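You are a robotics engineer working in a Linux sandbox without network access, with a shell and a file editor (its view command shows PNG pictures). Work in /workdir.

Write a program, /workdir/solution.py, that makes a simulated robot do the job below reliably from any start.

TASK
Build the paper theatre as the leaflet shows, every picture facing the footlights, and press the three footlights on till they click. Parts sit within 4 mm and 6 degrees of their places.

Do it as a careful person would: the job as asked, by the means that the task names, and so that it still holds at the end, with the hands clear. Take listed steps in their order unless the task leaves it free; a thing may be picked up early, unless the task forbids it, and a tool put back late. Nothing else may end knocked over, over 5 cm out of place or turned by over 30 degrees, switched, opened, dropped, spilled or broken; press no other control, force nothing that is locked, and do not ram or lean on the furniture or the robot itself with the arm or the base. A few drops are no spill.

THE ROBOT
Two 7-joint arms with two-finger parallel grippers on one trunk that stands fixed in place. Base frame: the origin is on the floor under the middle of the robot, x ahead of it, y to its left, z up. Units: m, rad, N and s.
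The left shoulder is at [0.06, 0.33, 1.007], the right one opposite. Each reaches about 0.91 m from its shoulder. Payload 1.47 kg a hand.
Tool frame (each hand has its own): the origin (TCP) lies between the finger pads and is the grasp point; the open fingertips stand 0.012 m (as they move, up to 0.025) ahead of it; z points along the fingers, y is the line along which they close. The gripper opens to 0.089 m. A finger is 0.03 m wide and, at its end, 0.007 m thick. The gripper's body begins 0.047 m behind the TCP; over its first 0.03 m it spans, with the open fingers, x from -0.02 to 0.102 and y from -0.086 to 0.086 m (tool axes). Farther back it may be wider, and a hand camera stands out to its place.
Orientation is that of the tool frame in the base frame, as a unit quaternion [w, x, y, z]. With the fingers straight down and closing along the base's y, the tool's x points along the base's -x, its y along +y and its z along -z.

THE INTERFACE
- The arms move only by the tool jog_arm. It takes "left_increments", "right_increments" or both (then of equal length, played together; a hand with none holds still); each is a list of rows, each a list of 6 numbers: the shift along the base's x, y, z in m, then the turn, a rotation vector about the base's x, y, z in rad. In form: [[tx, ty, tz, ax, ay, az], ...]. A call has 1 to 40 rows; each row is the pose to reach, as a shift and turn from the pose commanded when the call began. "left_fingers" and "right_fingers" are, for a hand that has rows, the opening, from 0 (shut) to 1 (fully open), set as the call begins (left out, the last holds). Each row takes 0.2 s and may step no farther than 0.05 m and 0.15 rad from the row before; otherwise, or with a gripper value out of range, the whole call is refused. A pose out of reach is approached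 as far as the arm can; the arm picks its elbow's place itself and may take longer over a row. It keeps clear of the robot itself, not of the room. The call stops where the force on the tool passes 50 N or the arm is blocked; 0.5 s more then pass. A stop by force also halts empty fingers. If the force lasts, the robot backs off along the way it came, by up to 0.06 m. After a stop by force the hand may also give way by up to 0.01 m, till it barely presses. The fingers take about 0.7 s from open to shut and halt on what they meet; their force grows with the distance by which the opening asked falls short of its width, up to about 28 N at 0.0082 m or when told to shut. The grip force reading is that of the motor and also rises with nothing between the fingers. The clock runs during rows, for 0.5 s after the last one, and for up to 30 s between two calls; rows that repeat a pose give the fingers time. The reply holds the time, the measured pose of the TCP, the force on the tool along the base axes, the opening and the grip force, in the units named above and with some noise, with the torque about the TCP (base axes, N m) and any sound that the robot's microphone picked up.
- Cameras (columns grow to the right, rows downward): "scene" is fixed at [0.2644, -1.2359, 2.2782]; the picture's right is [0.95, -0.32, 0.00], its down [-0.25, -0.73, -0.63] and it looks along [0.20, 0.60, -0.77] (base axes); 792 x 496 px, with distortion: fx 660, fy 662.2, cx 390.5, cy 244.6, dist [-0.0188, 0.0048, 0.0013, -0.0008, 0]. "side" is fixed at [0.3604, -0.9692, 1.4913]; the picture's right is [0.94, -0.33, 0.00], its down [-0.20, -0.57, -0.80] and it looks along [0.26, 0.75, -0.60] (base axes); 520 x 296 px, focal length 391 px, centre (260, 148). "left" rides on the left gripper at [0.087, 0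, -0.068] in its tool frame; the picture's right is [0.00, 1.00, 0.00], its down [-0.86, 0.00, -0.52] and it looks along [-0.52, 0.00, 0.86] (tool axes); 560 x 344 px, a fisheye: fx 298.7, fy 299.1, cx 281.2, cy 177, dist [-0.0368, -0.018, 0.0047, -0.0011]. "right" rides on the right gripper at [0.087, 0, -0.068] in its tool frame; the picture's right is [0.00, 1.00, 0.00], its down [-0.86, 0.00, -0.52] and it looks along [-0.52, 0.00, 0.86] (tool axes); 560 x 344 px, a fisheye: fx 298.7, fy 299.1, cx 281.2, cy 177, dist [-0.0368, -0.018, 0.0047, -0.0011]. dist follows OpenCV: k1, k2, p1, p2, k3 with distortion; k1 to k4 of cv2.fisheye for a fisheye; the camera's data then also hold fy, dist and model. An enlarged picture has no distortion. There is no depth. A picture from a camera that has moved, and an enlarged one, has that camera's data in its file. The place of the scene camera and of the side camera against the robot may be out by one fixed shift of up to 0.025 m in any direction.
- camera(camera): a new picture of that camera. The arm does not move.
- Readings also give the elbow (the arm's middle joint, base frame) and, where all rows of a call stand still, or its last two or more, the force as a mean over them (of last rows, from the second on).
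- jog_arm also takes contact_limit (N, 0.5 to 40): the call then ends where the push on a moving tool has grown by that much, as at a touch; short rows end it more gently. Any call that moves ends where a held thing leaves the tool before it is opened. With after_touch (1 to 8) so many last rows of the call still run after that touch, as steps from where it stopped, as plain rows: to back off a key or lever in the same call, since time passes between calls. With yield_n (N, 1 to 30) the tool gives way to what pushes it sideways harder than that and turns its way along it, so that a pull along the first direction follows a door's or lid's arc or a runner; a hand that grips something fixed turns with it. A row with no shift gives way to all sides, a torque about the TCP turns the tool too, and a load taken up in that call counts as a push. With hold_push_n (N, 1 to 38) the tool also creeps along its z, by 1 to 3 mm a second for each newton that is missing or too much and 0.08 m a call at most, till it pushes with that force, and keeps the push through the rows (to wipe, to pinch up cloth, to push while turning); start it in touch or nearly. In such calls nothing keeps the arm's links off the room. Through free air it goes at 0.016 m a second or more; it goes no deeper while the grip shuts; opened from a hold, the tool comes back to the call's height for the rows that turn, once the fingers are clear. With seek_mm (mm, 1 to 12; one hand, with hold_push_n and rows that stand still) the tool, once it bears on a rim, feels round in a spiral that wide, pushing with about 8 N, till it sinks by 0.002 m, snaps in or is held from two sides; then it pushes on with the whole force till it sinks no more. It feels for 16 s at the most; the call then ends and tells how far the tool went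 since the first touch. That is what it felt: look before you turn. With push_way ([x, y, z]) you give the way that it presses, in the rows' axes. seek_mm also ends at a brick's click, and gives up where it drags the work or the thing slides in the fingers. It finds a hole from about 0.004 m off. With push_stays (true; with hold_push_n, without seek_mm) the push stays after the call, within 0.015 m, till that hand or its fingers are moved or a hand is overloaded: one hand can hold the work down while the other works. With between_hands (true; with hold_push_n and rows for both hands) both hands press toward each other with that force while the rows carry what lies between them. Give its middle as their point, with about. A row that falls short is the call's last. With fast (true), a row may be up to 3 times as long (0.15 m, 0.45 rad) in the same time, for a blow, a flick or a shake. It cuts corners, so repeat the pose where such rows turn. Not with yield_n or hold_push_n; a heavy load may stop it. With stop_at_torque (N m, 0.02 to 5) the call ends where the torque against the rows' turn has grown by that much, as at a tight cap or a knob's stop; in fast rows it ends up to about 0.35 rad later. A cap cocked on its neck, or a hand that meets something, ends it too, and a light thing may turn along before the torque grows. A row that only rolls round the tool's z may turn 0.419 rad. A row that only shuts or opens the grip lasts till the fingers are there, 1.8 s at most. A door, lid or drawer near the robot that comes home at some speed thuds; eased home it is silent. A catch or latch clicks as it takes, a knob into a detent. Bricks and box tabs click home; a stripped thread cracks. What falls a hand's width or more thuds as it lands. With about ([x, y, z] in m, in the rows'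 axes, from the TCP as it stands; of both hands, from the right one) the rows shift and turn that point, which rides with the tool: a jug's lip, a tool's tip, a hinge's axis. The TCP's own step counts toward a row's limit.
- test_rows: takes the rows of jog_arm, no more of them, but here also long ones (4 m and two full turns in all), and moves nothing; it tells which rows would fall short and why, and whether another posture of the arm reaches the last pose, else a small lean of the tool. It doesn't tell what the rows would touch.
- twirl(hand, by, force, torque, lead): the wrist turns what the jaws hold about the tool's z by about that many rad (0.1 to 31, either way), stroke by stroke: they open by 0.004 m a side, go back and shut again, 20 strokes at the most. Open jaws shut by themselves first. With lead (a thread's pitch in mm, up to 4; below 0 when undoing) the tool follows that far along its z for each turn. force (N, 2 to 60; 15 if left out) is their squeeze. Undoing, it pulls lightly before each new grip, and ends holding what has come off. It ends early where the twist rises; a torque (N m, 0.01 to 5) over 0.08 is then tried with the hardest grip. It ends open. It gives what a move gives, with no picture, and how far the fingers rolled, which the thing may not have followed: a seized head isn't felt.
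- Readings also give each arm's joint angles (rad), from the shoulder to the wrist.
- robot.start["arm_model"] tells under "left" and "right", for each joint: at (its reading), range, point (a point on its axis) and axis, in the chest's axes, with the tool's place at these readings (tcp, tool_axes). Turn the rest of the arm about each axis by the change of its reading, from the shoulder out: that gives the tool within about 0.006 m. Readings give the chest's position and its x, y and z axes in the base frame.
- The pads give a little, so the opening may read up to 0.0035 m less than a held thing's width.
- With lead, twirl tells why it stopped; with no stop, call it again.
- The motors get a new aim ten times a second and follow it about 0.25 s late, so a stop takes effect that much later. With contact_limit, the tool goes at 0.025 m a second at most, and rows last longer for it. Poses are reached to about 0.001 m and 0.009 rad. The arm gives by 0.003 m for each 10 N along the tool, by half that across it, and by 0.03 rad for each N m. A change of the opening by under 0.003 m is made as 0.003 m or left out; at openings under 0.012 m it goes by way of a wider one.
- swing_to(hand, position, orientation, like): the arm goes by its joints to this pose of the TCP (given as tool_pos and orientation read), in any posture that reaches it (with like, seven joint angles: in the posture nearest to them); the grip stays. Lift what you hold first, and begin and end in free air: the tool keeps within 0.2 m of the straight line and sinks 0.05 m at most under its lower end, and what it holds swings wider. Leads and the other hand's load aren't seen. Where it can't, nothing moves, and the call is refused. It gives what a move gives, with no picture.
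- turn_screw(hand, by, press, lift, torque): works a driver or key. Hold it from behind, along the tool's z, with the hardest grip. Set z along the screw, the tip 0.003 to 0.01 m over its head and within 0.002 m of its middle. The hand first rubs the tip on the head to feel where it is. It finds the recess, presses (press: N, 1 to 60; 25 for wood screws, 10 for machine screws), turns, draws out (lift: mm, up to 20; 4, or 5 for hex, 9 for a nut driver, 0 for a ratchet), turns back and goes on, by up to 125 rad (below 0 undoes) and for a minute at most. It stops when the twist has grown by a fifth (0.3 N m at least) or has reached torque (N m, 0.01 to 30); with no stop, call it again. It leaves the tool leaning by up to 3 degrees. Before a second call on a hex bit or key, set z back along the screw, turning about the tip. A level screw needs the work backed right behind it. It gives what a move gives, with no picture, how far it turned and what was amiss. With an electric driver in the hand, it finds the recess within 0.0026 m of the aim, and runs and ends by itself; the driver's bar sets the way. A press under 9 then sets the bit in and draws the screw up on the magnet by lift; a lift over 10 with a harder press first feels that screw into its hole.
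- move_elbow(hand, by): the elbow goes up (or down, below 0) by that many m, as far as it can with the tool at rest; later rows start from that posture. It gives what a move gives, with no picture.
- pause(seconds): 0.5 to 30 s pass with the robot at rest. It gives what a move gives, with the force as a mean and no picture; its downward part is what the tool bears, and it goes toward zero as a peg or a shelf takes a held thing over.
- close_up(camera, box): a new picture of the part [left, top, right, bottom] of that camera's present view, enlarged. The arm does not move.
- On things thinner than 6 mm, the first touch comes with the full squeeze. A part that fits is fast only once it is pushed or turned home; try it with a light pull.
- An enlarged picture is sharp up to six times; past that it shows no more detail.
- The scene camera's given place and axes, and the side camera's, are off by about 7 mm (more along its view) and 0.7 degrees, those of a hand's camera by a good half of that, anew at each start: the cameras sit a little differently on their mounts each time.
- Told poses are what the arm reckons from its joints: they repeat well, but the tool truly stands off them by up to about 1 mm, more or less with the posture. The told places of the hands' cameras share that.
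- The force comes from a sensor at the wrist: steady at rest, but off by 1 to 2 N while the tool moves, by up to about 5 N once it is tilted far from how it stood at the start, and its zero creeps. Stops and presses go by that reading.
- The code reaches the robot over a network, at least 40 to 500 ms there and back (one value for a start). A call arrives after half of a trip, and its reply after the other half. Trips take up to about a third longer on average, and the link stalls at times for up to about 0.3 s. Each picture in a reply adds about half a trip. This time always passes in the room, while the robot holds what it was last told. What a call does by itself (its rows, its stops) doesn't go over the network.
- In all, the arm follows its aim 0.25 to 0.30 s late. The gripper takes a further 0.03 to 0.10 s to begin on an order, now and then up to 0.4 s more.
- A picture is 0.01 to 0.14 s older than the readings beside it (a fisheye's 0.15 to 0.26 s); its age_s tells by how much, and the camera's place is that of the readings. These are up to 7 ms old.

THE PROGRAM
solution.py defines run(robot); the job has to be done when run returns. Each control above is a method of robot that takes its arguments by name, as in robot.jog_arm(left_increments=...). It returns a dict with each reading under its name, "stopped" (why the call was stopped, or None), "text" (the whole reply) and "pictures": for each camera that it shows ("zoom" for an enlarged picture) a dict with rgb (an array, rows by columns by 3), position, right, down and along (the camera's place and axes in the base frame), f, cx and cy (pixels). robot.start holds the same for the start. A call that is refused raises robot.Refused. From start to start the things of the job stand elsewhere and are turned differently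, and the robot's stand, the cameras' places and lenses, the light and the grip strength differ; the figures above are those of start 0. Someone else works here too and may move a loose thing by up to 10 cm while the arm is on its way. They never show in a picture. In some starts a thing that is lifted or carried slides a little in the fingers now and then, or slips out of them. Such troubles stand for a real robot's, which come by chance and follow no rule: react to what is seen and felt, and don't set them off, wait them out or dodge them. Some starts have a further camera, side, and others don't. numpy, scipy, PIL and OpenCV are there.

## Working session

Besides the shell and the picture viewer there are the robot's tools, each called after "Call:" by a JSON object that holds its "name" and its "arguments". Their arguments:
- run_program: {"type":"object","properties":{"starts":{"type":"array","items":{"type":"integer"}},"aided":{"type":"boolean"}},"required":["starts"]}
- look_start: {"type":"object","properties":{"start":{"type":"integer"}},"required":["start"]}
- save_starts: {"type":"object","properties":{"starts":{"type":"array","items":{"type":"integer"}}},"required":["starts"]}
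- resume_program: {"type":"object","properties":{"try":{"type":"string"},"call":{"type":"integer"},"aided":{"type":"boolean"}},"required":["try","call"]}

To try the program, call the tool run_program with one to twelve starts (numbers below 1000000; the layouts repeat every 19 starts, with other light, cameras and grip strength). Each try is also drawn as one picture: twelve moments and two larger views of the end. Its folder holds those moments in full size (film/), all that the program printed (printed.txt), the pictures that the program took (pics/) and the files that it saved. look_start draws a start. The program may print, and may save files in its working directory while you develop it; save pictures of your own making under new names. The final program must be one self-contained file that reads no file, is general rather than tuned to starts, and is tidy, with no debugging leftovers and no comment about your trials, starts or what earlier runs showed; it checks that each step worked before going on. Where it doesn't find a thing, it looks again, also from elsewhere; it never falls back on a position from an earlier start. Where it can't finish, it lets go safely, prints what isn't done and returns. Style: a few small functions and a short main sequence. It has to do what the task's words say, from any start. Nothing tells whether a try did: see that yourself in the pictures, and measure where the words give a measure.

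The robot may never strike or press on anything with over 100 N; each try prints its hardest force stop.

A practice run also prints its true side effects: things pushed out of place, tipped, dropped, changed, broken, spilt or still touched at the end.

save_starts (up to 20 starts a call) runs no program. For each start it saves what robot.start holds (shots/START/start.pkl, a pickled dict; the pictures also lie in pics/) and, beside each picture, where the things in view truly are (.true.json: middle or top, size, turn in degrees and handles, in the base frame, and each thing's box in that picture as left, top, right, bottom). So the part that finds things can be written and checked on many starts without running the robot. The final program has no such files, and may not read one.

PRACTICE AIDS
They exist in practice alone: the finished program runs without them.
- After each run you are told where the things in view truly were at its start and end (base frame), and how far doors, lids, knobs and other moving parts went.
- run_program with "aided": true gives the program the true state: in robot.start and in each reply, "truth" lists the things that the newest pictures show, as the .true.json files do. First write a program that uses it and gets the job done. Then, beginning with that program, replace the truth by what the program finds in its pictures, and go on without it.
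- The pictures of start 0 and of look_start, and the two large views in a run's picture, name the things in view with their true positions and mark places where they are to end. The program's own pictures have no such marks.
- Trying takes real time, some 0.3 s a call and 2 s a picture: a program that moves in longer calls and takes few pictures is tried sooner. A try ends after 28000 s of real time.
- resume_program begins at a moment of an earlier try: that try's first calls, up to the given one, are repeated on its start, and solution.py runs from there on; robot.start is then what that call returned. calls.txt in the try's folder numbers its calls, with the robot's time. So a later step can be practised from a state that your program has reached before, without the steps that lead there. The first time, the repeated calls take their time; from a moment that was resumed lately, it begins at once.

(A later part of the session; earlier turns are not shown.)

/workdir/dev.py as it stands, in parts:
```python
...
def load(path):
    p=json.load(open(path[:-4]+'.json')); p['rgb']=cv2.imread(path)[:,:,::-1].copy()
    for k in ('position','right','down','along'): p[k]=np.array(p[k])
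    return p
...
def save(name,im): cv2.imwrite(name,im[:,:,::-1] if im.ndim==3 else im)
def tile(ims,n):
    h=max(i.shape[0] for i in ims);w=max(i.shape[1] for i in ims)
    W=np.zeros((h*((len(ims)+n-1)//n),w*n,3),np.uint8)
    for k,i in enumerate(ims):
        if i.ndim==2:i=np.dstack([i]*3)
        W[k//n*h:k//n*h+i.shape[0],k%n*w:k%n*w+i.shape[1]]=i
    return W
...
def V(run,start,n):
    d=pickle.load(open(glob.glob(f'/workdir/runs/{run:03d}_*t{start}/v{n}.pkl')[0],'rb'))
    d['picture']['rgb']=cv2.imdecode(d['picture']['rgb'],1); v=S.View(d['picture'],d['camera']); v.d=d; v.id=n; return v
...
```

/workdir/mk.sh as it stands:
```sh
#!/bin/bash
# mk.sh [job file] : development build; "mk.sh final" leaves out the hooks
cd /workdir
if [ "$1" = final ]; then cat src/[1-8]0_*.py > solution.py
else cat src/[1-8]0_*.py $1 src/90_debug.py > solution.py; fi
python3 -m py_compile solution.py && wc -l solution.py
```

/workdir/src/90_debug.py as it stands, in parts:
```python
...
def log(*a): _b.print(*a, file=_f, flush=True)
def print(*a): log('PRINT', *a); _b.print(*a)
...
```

Call:
{"name": "run_program", "arguments": {"starts": [0,4,7,8,11,13,15,16], "aided": true}}

```text
start 0: the program ran to its end; ended at 1079 s after 470 calls; force stops 0; side effects: none; picture: runs/032_start0/film.png
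truly, at the start (base frame, m): theatre stage middle [0.693, -0.146, 0.758], turned 90.0 degrees; night sky backdrop middle [0.779, 0.136, 0.814], turned -90.0 degrees; pine cut-out middle [0.72, 0.21, 0.81], turned -90.0 degrees; pine cut-out middle [0.783, -0.497, 0.81], turned -80.0 degrees; cottage cut-out middle [0.635, -0.37, 0.782], turned -80.0 degrees; left oak cut-out middle [0.774, -0.43, 0.809], turned -80.0 degrees; right oak cut-out middle [0.72, 0.063, 0.809], turned -90.0 degrees; deer cut-out middle [0.656, 0.135, 0.785], turned -90.0 degrees; fern cut-out middle [0.655, 0.21, 0.77], turned -90.0 degrees; fern cut-out middle [0.658, -0.508, 0.77], turned -80.0 degrees; fox cut-out middle [0.656, 0.06, 0.774], turned -90.0 degrees; toadstool cut-out middle [0.647, -0.439, 0.769], turned -80.0 degrees; hare cut-out middle [0.6, 0.209, 0.773], turned -90.0 degrees; left curtain pillar middle [0.719, 0.133, 0.819], turned -90.0 degrees; right curtain pillar middle [0.76, -0.346, 0.819], turned -80.0 degrees; star crest middle [0.601, 0.104, 0.768], turned -90.0 degrees
truly, at the end (base frame, m): theatre stage middle [0.585, -0.158, 0.758], turned -90.0 degrees; night sky backdrop middle [0.653, -0.158, 0.825], turned -90.0 degrees; pine cut-out middle [0.627, -0.098, 0.821], turned -90.0 degrees; pine cut-out middle [0.627, -0.218, 0.821], turned -90.0 degrees; cottage cut-out middle [0.548, -0.312, 0.755], turned 21.0 degrees; left oak cut-out middle [0.601, -0.088, 0.82], turned -90.0 degrees; right oak cut-out middle [0.604, -0.227, 0.82], turned -90.0 degrees; deer cut-out middle [0.623, 0.139, 0.782], turned -90.0 degrees; fern cut-out middle [0.575, -0.098, 0.781], turned -90.0 degrees; fern cut-out middle [0.576, -0.217, 0.781], turned -90.0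 degrees; fox cut-out middle [0.588, -0.019, 0.77], turned -90.0 degrees; toadstool cut-out middle [0.522, -0.229, 0.775], turned 20.0 degrees; hare cut-out middle [0.548, -0.187, 0.784], turned -90.0 degrees; left curtain pillar middle [0.715, 0.06, 0.775], turned -89.0 degrees; right curtain pillar middle [0.554, -0.251, 0.782], turned -175.0 degrees; star crest middle [0.597, 0.053, 0.76], turned -93.0 degrees

start 4: the program ran to its end; ended at 861 s after 456 calls; force stops 0; side effects: none; picture: runs/032_start4/film.png
truly, at the start (base frame, m): theatre stage middle [0.71, -0.186, 0.758], turned -85.0 degrees; night sky backdrop middle [0.768, 0.085, 0.814], turned -90.0 degrees; pine cut-out middle [0.71, 0.16, 0.81], turned -90.0 degrees; pine cut-out middle [0.783, -0.554, 0.81], turned -87.0 degrees; cottage cut-out middle [0.651, -0.41, 0.782], turned -87.0 degrees; left oak cut-out middle [0.782, -0.486, 0.809], turned -87.0 degrees; right oak cut-out middle [0.708, 0.013, 0.809], turned -90.0 degrees; deer cut-out middle [0.645, 0.086, 0.785], turned -90.0 degrees; fern cut-out middle [0.645, 0.16, 0.77], turned -90.0 degrees; fern cut-out middle [0.658, -0.55, 0.77], turned -87.0 degrees; fox cut-out middle [0.645, 0.01, 0.774], turned -90.0 degrees; toadstool cut-out middle [0.655, -0.48, 0.769], turned -87.0 degrees; hare cut-out middle [0.59, 0.16, 0.773], turned -90.0 degrees; left curtain pillar middle [0.708, 0.083, 0.819], turned -90.0 degrees; right curtain pillar middle [0.778, -0.401, 0.819], turned -87.0 degrees; star crest middle [0.59, 0.055, 0.768], turned -90.0 degrees
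truly, at the end (base frame, m): theatre stage middle [0.584, -0.201, 0.758], turned -90.0 degrees; night sky backdrop middle [0.675, -0.062, 0.782], turned -62.0 degrees; pine cut-out middle [0.689, -0.19, 0.762], turned -132.0 degrees; pine cut-out middle [0.562, -0.439, 0.772], turned 11.0 degrees; cottage cut-out middle [0.626, -0.196, 0.793], turned -91.0 degrees; left oak cut-out middle [0.661, -0.435, 0.761], turned -93.0 degrees; right oak cut-out middle [0.6, -0.271, 0.82], turned -90.0 degrees; deer cut-out middle [0.6, -0.226, 0.796], turned -90.0 degrees; fern cut-out middle [0.573, -0.141, 0.781], turned -90.0 degrees; fern cut-out middle [0.578, -0.456, 0.77], turned -80.0 degrees; fox cut-out middle [0.643, 0.011, 0.774], turned -90.0 degrees; toadstool cut-out middle [0.547, -0.163, 0.78], turned -89.0 degrees; hare cut-out middle [0.548, -0.232, 0.784], turned -90.0 degrees; left curtain pillar middle [0.646, 0.122, 0.76], turned -177.0 degrees; right curtain pillar middle [0.546, -0.288, 0.83], turned -90.0 degrees; star crest middle [0.517, -0.001, 0.741], turned -99.0 degrees

start 7: the program ran to its end; ended at 753 s after 392 calls; force stops 0; side effects: theatre sky on the floor; theatre beam is still touched; picture: runs/032_start7/film.png
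truly, at the start (base frame, m): theatre stage middle [0.66, -0.004, 0.758], turned -173.0 degrees; night sky backdrop middle [0.787, 0.241, 0.814], turned -88.0 degrees; pine cut-out middle [0.726, 0.314, 0.81], turned -88.0 degrees; pine cut-out middle [0.771, -0.37, 0.81], turned -88.0 degrees; cottage cut-out middle [0.641, -0.224, 0.782], turned -88.0 degrees; left oak cut-out middle [0.77, -0.302, 0.809], turned -88.0 degrees; right oak cut-out middle [0.73, 0.166, 0.809], turned -88.0 degrees; deer cut-out middle [0.664, 0.237, 0.785], turned -88.0 degrees; fern cut-out middle [0.661, 0.311, 0.77], turned -88.0 degrees; fern cut-out middle [0.645, -0.364, 0.77], turned -88.0 degrees; fox cut-out middle [0.667, 0.161, 0.774], turned -88.0 degrees; toadstool cut-out middle [0.643, -0.294, 0.769], turned -88.0 degrees; hare cut-out middle [0.606, 0.309, 0.773], turned -88.0 degrees; left curtain pillar middle [0.727, 0.236, 0.819], turned -88.0 degrees; right curtain pillar middle [0.768, -0.218, 0.819], turned -88.0 degrees; star crest middle [0.61, 0.204, 0.768], turned -88.0 degrees
truly, at the end (base frame, m): theatre stage middle [0.59, -0.025, 0.758], turned -93.0 degrees; night sky backdrop middle [0.373, 0.194, 0.001], turned -91.0 degrees; pine cut-out middle [0.634, 0.033, 0.821], turned -93.0 degrees; pine cut-out middle [0.579, -0.281, 0.774], turned -42.0 degrees; cottage cut-out middle [0.632, -0.022, 0.793], turned -93.0 degrees; left oak cut-out middle [0.589, 0.119, 0.773], turned 3.0 degrees; right oak cut-out middle [0.602, -0.095, 0.82], turned -92.0 degrees; deer cut-out middle [0.604, -0.051, 0.796], turned -93.0 degrees; fern cut-out middle [0.583, 0.035, 0.781], turned -92.0 degrees; fern cut-out middle [0.554, -0.156, 0.774], turned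 87.0 degrees; fox cut-out middle [0.58, -0.011, 0.785], turned -93.0 degrees; toadstool cut-out middle [0.555, 0.015, 0.78], turned -92.0 degrees; hare cut-out middle [0.552, -0.054, 0.784], turned -93.0 degrees; left curtain pillar middle [0.628, 0.113, 0.769], turned -17.0 degrees; right curtain pillar middle [0.755, -0.224, 0.819], turned -89.0 degrees; star crest middle [0.589, 0.213, 0.768], turned -88.0 degrees
ValueError: not enough values to unpack (expected 2, got 0)

start 8: the program ran to its end; ended at 842 s after 469 calls; force stops 0; side effects: theatre hare on the floor; picture: runs/032_start8/film.png
truly, at the start (base frame, m): theatre stage middle [0.551, -0.098, 0.758], turned -93.0 degrees; night sky backdrop middle [0.668, 0.185, 0.814], turned -90.0 degrees; pine cut-out middle [0.61, 0.26, 0.81], turned -90.0 degrees; pine cut-out middle [0.67, -0.445, 0.81], turned -90.0 degrees; cottage cut-out middle [0.545, -0.295, 0.782], turned -90.0 degrees; left oak cut-out middle [0.672, -0.377, 0.809], turned -90.0 degrees; right oak cut-out middle [0.608, 0.113, 0.809], turned -90.0 degrees; deer cut-out middle [0.545, 0.186, 0.785], turned -90.0 degrees; fern cut-out middle [0.545, 0.26, 0.77], turned -90.0 degrees; fern cut-out middle [0.545, -0.435, 0.77], turned -90.0 degrees; fox cut-out middle [0.545, 0.11, 0.774], turned -90.0 degrees; toadstool cut-out middle [0.545, -0.365, 0.769], turned -90.0 degrees; hare cut-out middle [0.49, 0.26, 0.773], turned -90.0 degrees; left curtain pillar middle [0.608, 0.183, 0.819], turned -90.0 degrees; right curtain pillar middle [0.672, -0.292, 0.819], turned -90.0 degrees; star crest middle [0.49, 0.155, 0.768], turned -90.0 degrees
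truly, at the end (base frame, m): theatre stage middle [0.489, -0.091, 0.758], turned -91.0 degrees; night sky backdrop middle [0.557, -0.092, 0.825], turned -91.0 degrees; pine cut-out middle [0.491, 0.356, 0.752], turned -29.0 degrees; pine cut-out middle [0.53, -0.151, 0.821], turned -90.0 degrees; cottage cut-out middle [0.531, -0.086, 0.793], turned -91.0 degrees; left oak cut-out middle [0.506, -0.021, 0.82], turned -91.0 degrees; right oak cut-out middle [0.447, -0.103, 0.772], turned 7.0 degrees; deer cut-out middle [0.504, -0.116, 0.796], turned -91.0 degrees; fern cut-out middle [0.48, 0.096, 0.784], turned -90.0 degrees; fern cut-out middle [0.478, -0.15, 0.781], turned -91.0 degrees; fox cut-out middle [0.479, -0.077, 0.785], turned -91.0 degrees; toadstool cut-out middle [0.519, -0.594, 0.741], turned -90.0 degrees; hare cut-out middle [0.518, -0.046, 0.001], turned -94.0 degrees; left curtain pillar middle [0.623, 0.374, 0.741], turned -105.0 degrees; right curtain pillar middle [0.453, -0.177, 0.83], turned -91.0 degrees; star crest middle [0.486, 0.151, 0.781], turned -91.0 degrees

start 11: the program ran to its end; ended at 728 s after 426 calls; force stops 0; side effects: theatre oak r on the floor; picture: runs/032_start11/film.png
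truly, at the start (base frame, m): theatre stage middle [0.619, -0.046, 0.758], turned -94.0 degrees; night sky backdrop middle [0.726, 0.226, 0.814], turned -94.0 degrees; pine cut-out middle [0.673, 0.305, 0.81], turned -94.0 degrees; pine cut-out middle [0.725, -0.399, 0.81], turned -92.0 degrees; cottage cut-out middle [0.606, -0.244, 0.782], turned -92.0 degrees; left oak cut-out middle [0.729, -0.331, 0.809], turned -92.0 degrees; right oak cut-out middle [0.661, 0.158, 0.809], turned -94.0 degrees; deer cut-out middle [0.603, 0.235, 0.785], turned -94.0 degrees; fern cut-out middle [0.608, 0.309, 0.77], turned -94.0 degrees; fern cut-out middle [0.6, -0.384, 0.77], turned -92.0 degrees; fox cut-out middle [0.598, 0.16, 0.774], turned -94.0 degrees; toadstool cut-out middle [0.603, -0.314, 0.769], turned -92.0 degrees; hare cut-out middle [0.554, 0.313, 0.773], turned -94.0 degrees; left curtain pillar middle [0.666, 0.228, 0.819], turned -94.0 degrees; right curtain pillar middle [0.733, -0.246, 0.819], turned -92.0 degrees; star crest middle [0.546, 0.209, 0.768], turned -94.0 degrees
truly, at the end (base frame, m): theatre stage middle [0.545, -0.037, 0.758], turned -91.0 degrees; night sky backdrop middle [0.613, -0.038, 0.825], turned -90.0 degrees; pine cut-out middle [0.586, 0.201, 0.76], turned -27.0 degrees; pine cut-out middle [0.663, -0.422, 0.76], turned -63.0 degrees; cottage cut-out middle [0.587, -0.033, 0.793], turned -91.0 degrees; left oak cut-out middle [0.562, 0.032, 0.82], turned -90.0 degrees; right oak cut-out middle [0.322, -0.012, 0.001], turned 34.0 degrees; deer cut-out middle [0.561, -0.063, 0.796], turned -91.0 degrees; fern cut-out middle [0.603, 0.328, 0.781], turned -91.0 degrees; fern cut-out middle [0.535, -0.097, 0.781], turned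 -91.0 degrees; fox cut-out middle [0.536, -0.023, 0.785], turned -90.0 degrees; toadstool cut-out middle [0.51, 0.001, 0.78], turned -91.0 degrees; hare cut-out middle [0.515, 0.092, 0.769], turned 90.0 degrees; left curtain pillar middle [0.51, 0.049, 0.83], turned -91.0 degrees; right curtain pillar middle [0.508, -0.124, 0.83], turned -90.0 degrees; star crest middle [0.502, 0.154, 0.761], turned 90.0 degrees

start 13: the program ran to its end; ended at 924 s after 500 calls; force stops 0; side effects: theatre beam on the floor; picture: runs/032_start13/film.png
truly, at the start (base frame, m): theatre stage middle [0.603, -0.222, 0.758], turned 9.0 degrees; night sky backdrop middle [0.718, 0.085, 0.814], turned -90.0 degrees; pine cut-out middle [0.66, 0.16, 0.81], turned -90.0 degrees; pine cut-out middle [0.731, -0.55, 0.81], turned -86.0 degrees; cottage cut-out middle [0.596, -0.408, 0.782], turned -86.0 degrees; left oak cut-out middle [0.728, -0.482, 0.809], turned -86.0 degrees; right oak cut-out middle [0.658, 0.012, 0.809], turned -90.0 degrees; deer cut-out middle [0.595, 0.086, 0.785], turned -90.0 degrees; fern cut-out middle [0.595, 0.16, 0.77], turned -90.0 degrees; fern cut-out middle [0.606, -0.548, 0.77], turned -86.0 degrees; fox cut-out middle [0.595, 0.01, 0.774], turned -90.0 degrees; toadstool cut-out middle [0.601, -0.478, 0.769], turned -86.0 degrees; hare cut-out middle [0.54, 0.16, 0.773], turned -90.0 degrees; left curtain pillar middle [0.658, 0.083, 0.819], turned -90.0 degrees; right curtain pillar middle [0.723, -0.397, 0.819], turned -86.0 degrees; star crest middle [0.54, 0.055, 0.768], turned -90.0 degrees
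truly, at the end (base frame, m): theatre stage middle [0.537, -0.194, 0.758], turned -87.0 degrees; night sky backdrop middle [0.608, -0.19, 0.825], turned -88.0 degrees; pine cut-out middle [0.455, -0.068, 0.754], turned -104.0 degrees; pine cut-out middle [0.582, -0.252, 0.821], turned -87.0 degrees; cottage cut-out middle [0.579, -0.187, 0.793], turned -87.0 degrees; left oak cut-out middle [0.55, -0.123, 0.82], turned -88.0 degrees; right oak cut-out middle [0.515, -0.002, 0.773], turned -88.0 degrees; deer cut-out middle [0.554, -0.218, 0.796], turned -87.0 degrees; fern cut-out middle [0.615, 0.149, 0.76], turned -89.0 degrees; fern cut-out middle [0.53, -0.255, 0.781], turned -87.0 degrees; fox cut-out middle [0.526, -0.18, 0.785], turned -88.0 degrees; toadstool cut-out middle [0.5, -0.157, 0.78], turned -87.0 degrees; hare cut-out middle [0.498, 0.057, 0.756], turned 91.0 degrees; left curtain pillar middle [0.497, -0.109, 0.83], turned -88.0 degrees; right curtain pillar middle [0.502, -0.282, 0.83], turned -87.0 degrees; star crest middle [0.497, -0.163, 0.794], turned -92.0 degrees

start 15: the program ran to its end; ended at 891 s after 436 calls; force stops 0; side effects: theatre pillar r on the floor; picture: runs/032_start15/film.png
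truly, at the start (base frame, m): theatre stage middle [0.701, -0.103, 0.758], turned -89.0 degrees; night sky backdrop middle [0.779, 0.182, 0.814], turned -89.0 degrees; pine cut-out middle [0.72, 0.256, 0.81], turned -89.0 degrees; pine cut-out middle [0.77, -0.445, 0.81], turned -90.0 degrees; cottage cut-out middle [0.645, -0.295, 0.782], turned -90.0 degrees; left oak cut-out middle [0.772, -0.377, 0.809], turned -90.0 degrees; right oak cut-out middle [0.72, 0.109, 0.809], turned -89.0 degrees; deer cut-out middle [0.656, 0.181, 0.785], turned -89.0 degrees; fern cut-out middle [0.655, 0.256, 0.77], turned -89.0 degrees; fern cut-out middle [0.645, -0.435, 0.77], turned -90.0 degrees; fox cut-out middle [0.656, 0.106, 0.774], turned -89.0 degrees; toadstool cut-out middle [0.645, -0.365, 0.769], turned -90.0 degrees; hare cut-out middle [0.6, 0.255, 0.773], turned -89.0 degrees; left curtain pillar middle [0.719, 0.179, 0.819], turned -89.0 degrees; right curtain pillar middle [0.772, -0.292, 0.819], turned -90.0 degrees; star crest middle [0.601, 0.15, 0.768], turned -89.0 degrees
truly, at the end (base frame, m): theatre stage middle [0.602, -0.099, 0.758], turned -91.0 degrees; night sky backdrop middle [0.67, -0.099, 0.825], turned -91.0 degrees; pine cut-out middle [0.645, -0.039, 0.821], turned -91.0 degrees; pine cut-out middle [0.642, -0.147, 0.825], turned -91.0 degrees; cottage cut-out middle [0.644, -0.208, 0.772], turned -178.0 degrees; left oak cut-out middle [0.619, -0.029, 0.82], turned -91.0 degrees; right oak cut-out middle [0.617, -0.168, 0.82], turned -91.0 degrees; deer cut-out middle [0.593, 0.132, 0.78], turned 177.0 degrees; fern cut-out middle [0.592, -0.038, 0.781], turned -90.0 degrees; fern cut-out middle [0.591, -0.159, 0.781], turned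 -91.0 degrees; fox cut-out middle [0.575, 0.041, 0.771], turned -90.0 degrees; toadstool cut-out middle [0.586, -0.079, 0.771], turned -91.0 degrees; hare cut-out middle [0.565, -0.129, 0.784], turned -90.0 degrees; left curtain pillar middle [0.567, -0.011, 0.83], turned -91.0 degrees; right curtain pillar middle [0.305, -0.356, 0.001], turned 156.0 degrees; star crest middle [0.586, 0.148, 0.768], turned -90.0 degrees

start 16: the program ran to its end; ended at 749 s after 389 calls; force stops 0; side effects: theatre sky is still touched; picture: runs/032_start16/film.png
truly, at the start (base frame, m): theatre stage middle [0.635, -0.036, 0.758], turned 15.0 degrees; night sky backdrop middle [0.718, 0.235, 0.814], turned -90.0 degrees; pine cut-out middle [0.66, 0.31, 0.81], turned -90.0 degrees; pine cut-out middle [0.732, -0.419, 0.81], turned -88.0 degrees; cottage cut-out middle [0.603, -0.273, 0.782], turned -88.0 degrees; left oak cut-out middle [0.732, -0.351, 0.809], turned -88.0 degrees; right oak cut-out middle [0.658, 0.163, 0.809], turned -90.0 degrees; deer cut-out middle [0.595, 0.236, 0.785], turned -90.0 degrees; fern cut-out middle [0.595, 0.31, 0.77], turned -90.0 degrees; fern cut-out middle [0.607, -0.413, 0.77], turned -88.0 degrees; fox cut-out middle [0.595, 0.16, 0.774], turned -90.0 degrees; toadstool cut-out middle [0.605, -0.343, 0.769], turned -88.0 degrees; hare cut-out middle [0.54, 0.31, 0.773], turned -90.0 degrees; left curtain pillar middle [0.658, 0.233, 0.819], turned -90.0 degrees; right curtain pillar middle [0.729, -0.266, 0.819], turned -88.0 degrees; star crest middle [0.54, 0.205, 0.768], turned -90.0 degrees
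truly, at the end (base frame, m): theatre stage middle [0.534, -0.075, 0.758], turned -92.0 degrees; night sky backdrop middle [0.594, 0.122, 0.791], turned -82.0 degrees; pine cut-out middle [0.579, -0.016, 0.821], turned -92.0 degrees; pine cut-out middle [0.56, -0.32, 0.761], turned -73.0 degrees; cottage cut-out middle [0.576, -0.071, 0.793], turned -92.0 degrees; left oak cut-out middle [0.567, -0.176, 0.786], turned -162.0 degrees; right oak cut-out middle [0.664, 0.163, 0.809], turned -90.0 degrees; deer cut-out middle [0.547, -0.1, 0.796], turned -92.0 degrees; fern cut-out middle [0.595, 0.31, 0.77], turned -90.0 degrees; fern cut-out middle [0.484, -0.21, 0.741], turned -84.0 degrees; toadstool cut-out middle [0.605, -0.344, 0.769], turned -89.0 degrees; hare cut-out middle [0.497, -0.104, 0.784], turned -92.0 degrees; left curtain pillar middle [0.478, 0.013, 0.775], turned -25.0 degrees; right curtain pillar middle [0.495, -0.159, 0.83], turned -92.0 degrees; star crest middle [0.54, 0.205, 0.768], turned -90.0 degrees; valance beam middle [0.63, -0.305, 0.769], turned -82.0 degrees
```

```bash
cd /workdir; cat >> dev.py <<'E'
def drops(run):
    out=[]
    for f in sorted(glob.glob(f'/workdir/runs/{run:03d}_*/drop*.pkl'),key=lambda f:(int(f.split('start')[1].split('/')[0]),int(f.split('drop')[1][:-4]))):
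        d=pickle.load(open(f,'rb')); d['start']=int(f.split('start')[1].split('/')[0]); d['run']=run; out.append(d)
    return out
E
grep -h "NOTE aim" runs/032*/log.txt | sort | uniq -c; python3 - <<'E'
from dev import *
D=drops(32); print(len(D))
ims=[]
for i,d in enumerate(D):
    im=V(32,d['start'],d['views'][0]).picture['rgb'][::-1,::-1]
    im=np.clip(im*(110/im.mean()),0,255).astype(np.uint8)
    im=cv2.resize(im,(330,330),interpolation=cv2.INTER_AREA); cv2.putText(im,f"{i} s{d['start']} {d['name']}",(4,16),0,0.55,(255,255,0),2); ims.append(im)
save('v/a.png',tile(ims[:20],5)); save('v/b.png',tile(ims[20:],5))
E
```

```text
48
```

View /workdir/v/a.png

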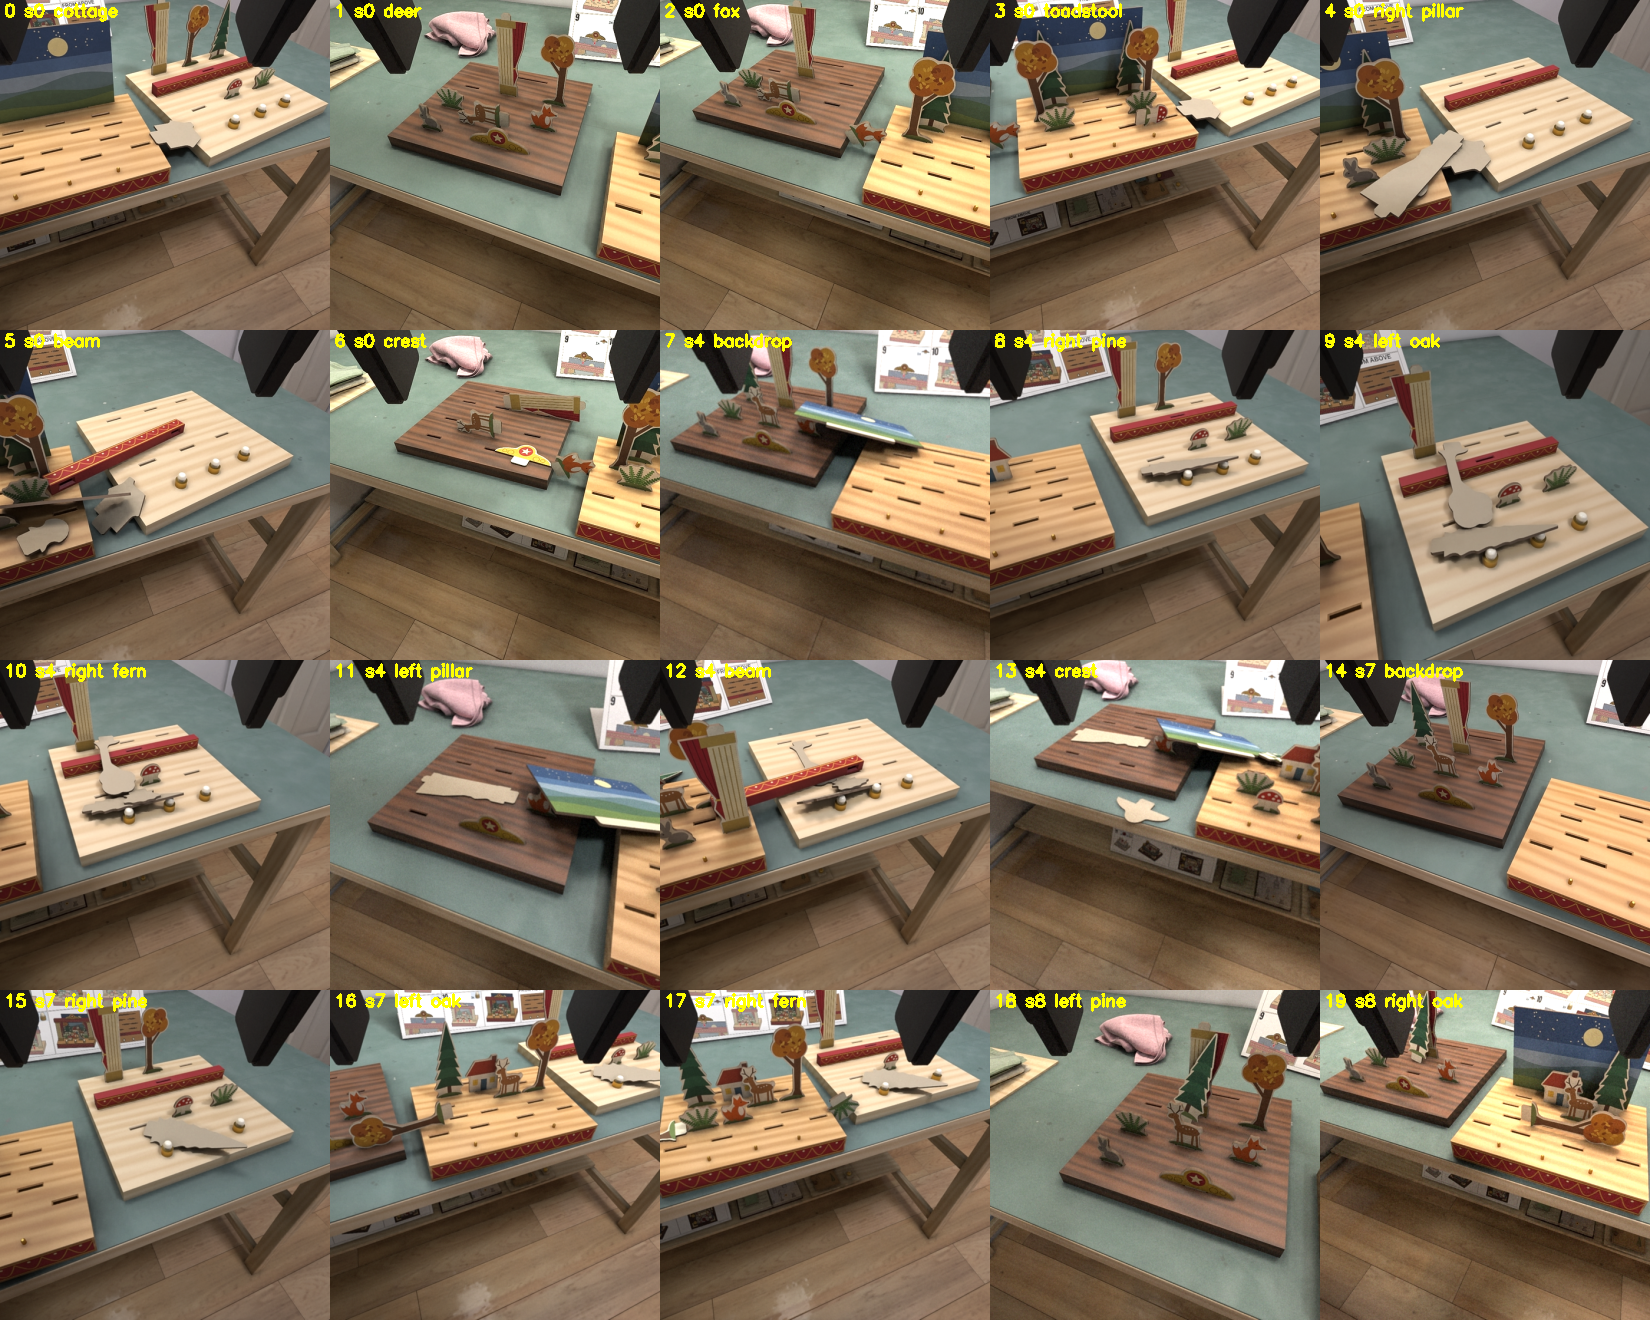

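View /workdir/v/b.png

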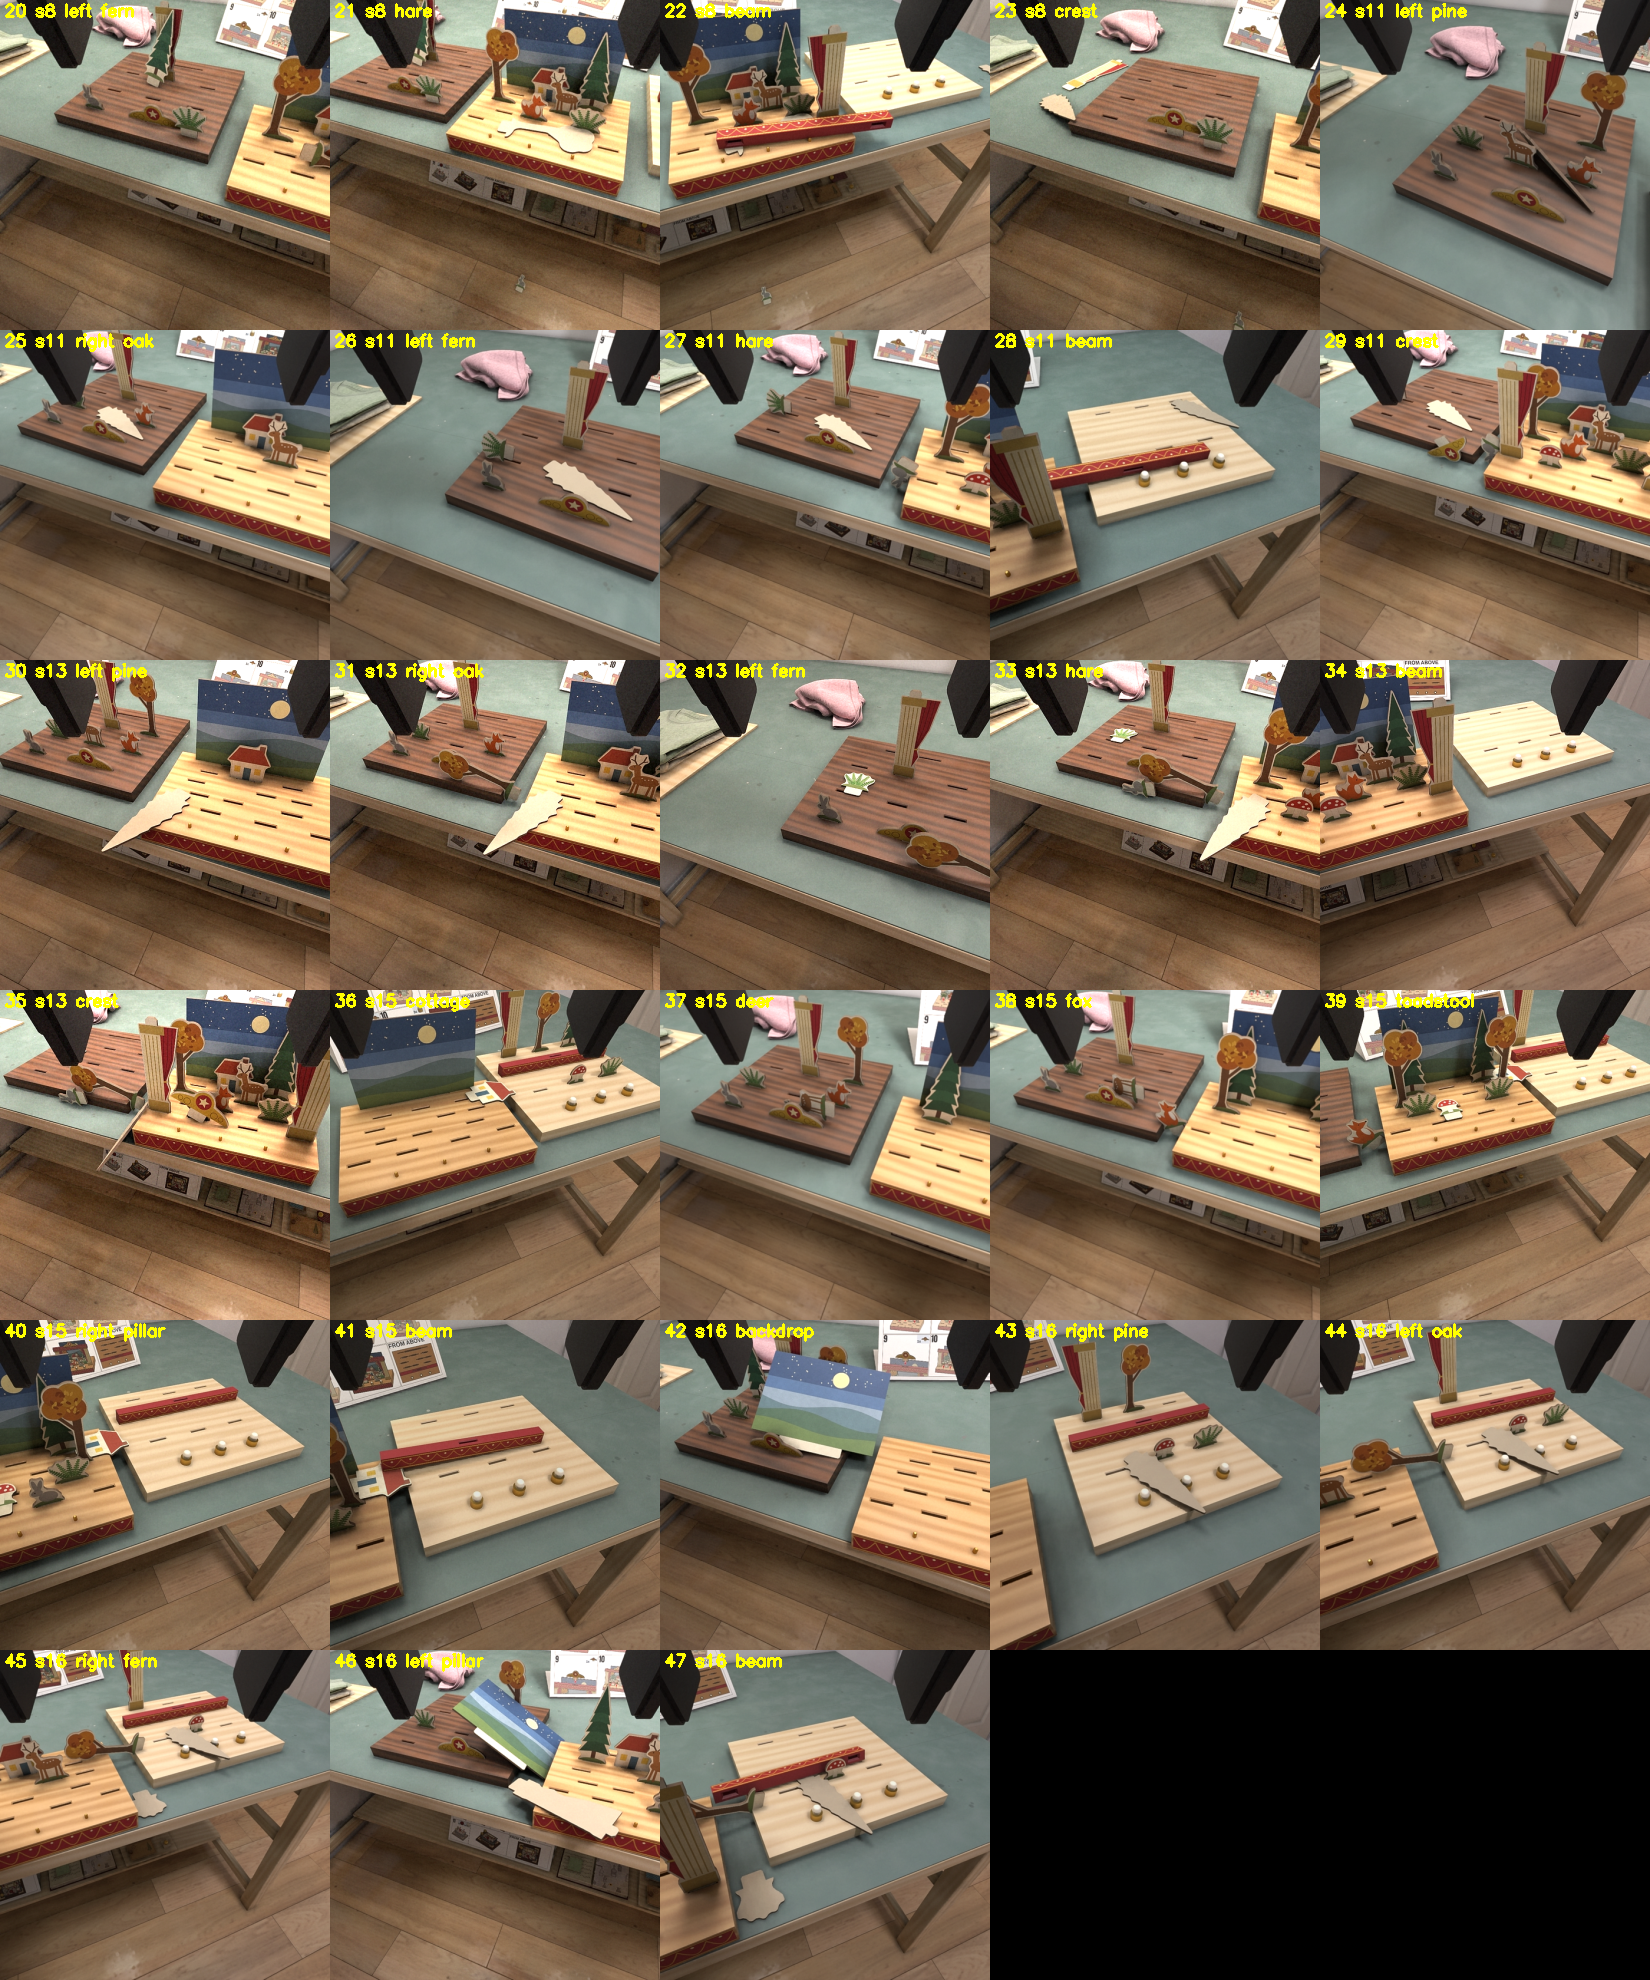

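```bash
cd /workdir && sed 's/^DS=.*/DS=(3,4.5)/' e28.py > e.py && ./mk.sh e.py && python3 - <<'E'
import pickle,numpy as np
s=pickle.load(open('shots/14/start.pkl','rb'))
for k,v in s['arm_model']['left'].items(): print(k,np.round(v,3).tolist())
from dev import *
d=drops(32)[0]; t=V(32,0,d['views'][0]).d['truth']; print(type(t), str(t)[:900])
E
```

```text
984 solution.py
at [0.695, -0.232, -0.239, 2.083, -0.057, 1.284, -2.662]
range [[-3.054, 3.054], [-2.025, 2.059], [-3.054, 3.054], [-0.052, 3.159], [-3.054, 3.054], [-1.658, 3.107], [-3.054, 3.054]]
point [[0.06, 0.33, 0.0], [0.06, 0.33, 0.0], [0.008, 0.373, 0.285], [0.054, 0.351, 0.297], [0.367, 0.193, 0.274], [0.367, 0.193, 0.274], [0.435, 0.158, 0.178]]
axis [[0.0, 0.0, -1.0], [0.641, 0.768, 0.0], [0.177, -0.148, -0.973], [0.446, 0.894, -0.054], [-0.852, 0.442, 0.282], [0.461, 0.888, 0.0], [-0.0, 0.0, 1.0]]Traceback (most recent call last):
  File "<stdin>", line 3, in <module>
    return _wrapfunc(a, 'round', decimals=decimals, out=out)
    return _wrapit(obj, method, *args, **kwds)
    result = getattr(arr, method)(*args, **kwds)
numpy._core._exceptions._UFuncOutputCastingError: Cannot cast ufunc 'multiply' output from dtype('float64') to dtype('bool') with casting rule 'same_kind'
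```

Call:
{"name": "resume_program", "arguments": {"try": "018_start14", "call": 357}}

```text
start 14: the program ran to its end; ended at 745 s after 31 calls; force stops 0; side effects: none; picture: runs/033_start14/film.png
truly, at the start (base frame, m): theatre stage middle [0.619, -0.091, 0.758], turned -97.0 degrees; night sky backdrop middle [0.718, 0.185, 0.814], turned -90.0 degrees; pine cut-out middle [0.66, 0.26, 0.81], turned -90.0 degrees; pine cut-out middle [0.733, -0.457, 0.81], turned -91.0 degrees; cottage cut-out middle [0.61, -0.305, 0.782], turned -91.0 degrees; left oak cut-out middle [0.736, -0.389, 0.809], turned -91.0 degrees; right oak cut-out middle [0.658, 0.113, 0.809], turned -90.0 degrees; deer cut-out middle [0.595, 0.186, 0.785], turned -90.0 degrees; fern cut-out middle [0.595, 0.26, 0.77], turned -90.0 degrees; fern cut-out middle [0.608, -0.445, 0.77], turned -91.0 degrees; fox cut-out middle [0.595, 0.11, 0.774], turned -90.0 degrees; toadstool cut-out middle [0.609, -0.375, 0.769], turned -91.0 degrees; hare cut-out middle [0.54, 0.26, 0.773], turned -90.0 degrees; left curtain pillar middle [0.658, 0.183, 0.819], turned -90.0 degrees; right curtain pillar middle [0.738, -0.304, 0.819], turned -91.0 degrees; star crest middle [0.54, 0.155, 0.768], turned -90.0 degrees
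truly, at the end (base frame, m): theatre stage middle [0.551, -0.094, 0.758], turned -90.0 degrees; night sky backdrop middle [0.619, -0.094, 0.825], turned -90.0 degrees; pine cut-out middle [0.593, -0.035, 0.821], turned -90.0 degrees; pine cut-out middle [0.593, -0.154, 0.821], turned -90.0 degrees; cottage cut-out middle [0.593, -0.089, 0.793], turned -90.0 degrees; left oak cut-out middle [0.568, -0.025, 0.82], turned -90.0 degrees; right oak cut-out middle [0.567, -0.164, 0.82], turned -90.0 degrees; deer cut-out middle [0.567, -0.12, 0.796], turned -90.0 degrees; fern cut-out middle [0.541, -0.034, 0.781], turned -90.0 degrees; fern cut-out middle [0.541, -0.154, 0.781], turned -90.0 degrees; fox cut-out middle [0.541, -0.08, 0.785], turned -90.0 degrees; toadstool cut-out middle [0.515, -0.055, 0.78], turned -90.0 degrees; hare cut-out middle [0.515, -0.124, 0.784], turned -90.0 degrees; left curtain pillar middle [0.516, -0.008, 0.83], turned -91.0 degrees; right curtain pillar middle [0.515, -0.18, 0.83], turned -90.0 degrees; star crest middle [0.582, 0.222, 0.76], turned -90.0 degrees
```

```bash
cd /workdir && grep "SQUEEZE\|match\|TEXT" runs/033_start14/log.txt | cut -c1-200
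```

```text
   match v2  0.85 [573.74, 221.16, 761.51, -69.28, 69.28, -69.28] off [-1.5, 0.0, -0.0, 0.0, 0.0, 0.0]
SQUEEZE 3 24.1 10.8
   match v3  0.69 [570.74, 221.16, 767.51, -69.28, 69.28, -69.28] off [0.0, 0.0, -3.0, 0.0, 0.0, 0.0]
SQUEEZE 4.5 24.1 15.2
   match v4  0.69 [570.74, 221.16, 767.51, -69.28, 69.28, -69.28] off [0.0, 0.0, -3.0, 0.0, 0.0, 0.0]
```

```bash
cd /workdir && python3 - <<'E'
from dev import *
D=drops(32)
d=D[0]; t=V(32,0,d['views'][0]).d['truth']; print(type(t), [x for x in t if 'cottage' in x['name']])
ims=[]
for i in (0,8,37):
    d=D[i]
    for n in d['views']:
        v=V(32,d['start'],n); im=v.picture['rgb']
        L=cv2.GaussianBlur(np.log(v.rgb+20),(0,0),0.5)
        gx,gy=[cv2.Sobel(L,-1,*a)/8 for a in((1,0),(0,1))]
        e=cv2.Canny((gx*1000).astype(np.int16),(gy*1000).astype(np.int16),18,30,L2gradient=True)
        o=im.copy(); o[e>0]=(0,0,255); ims.append(cv2.resize(o,(420,420),interpolation=cv2.INTER_AREA))
save('v/a.png',tile(ims,4))
E
```

```text
<class 'list'> [{'name': 'cottage cut-out', 'centre': [0.555, -0.305, 0.766], 'size': [0.059, 0.003, 0.073], 'yaw': 4.0, 'tilt': 99, 'foot_top_z': [0.758, 0.774]}]
```

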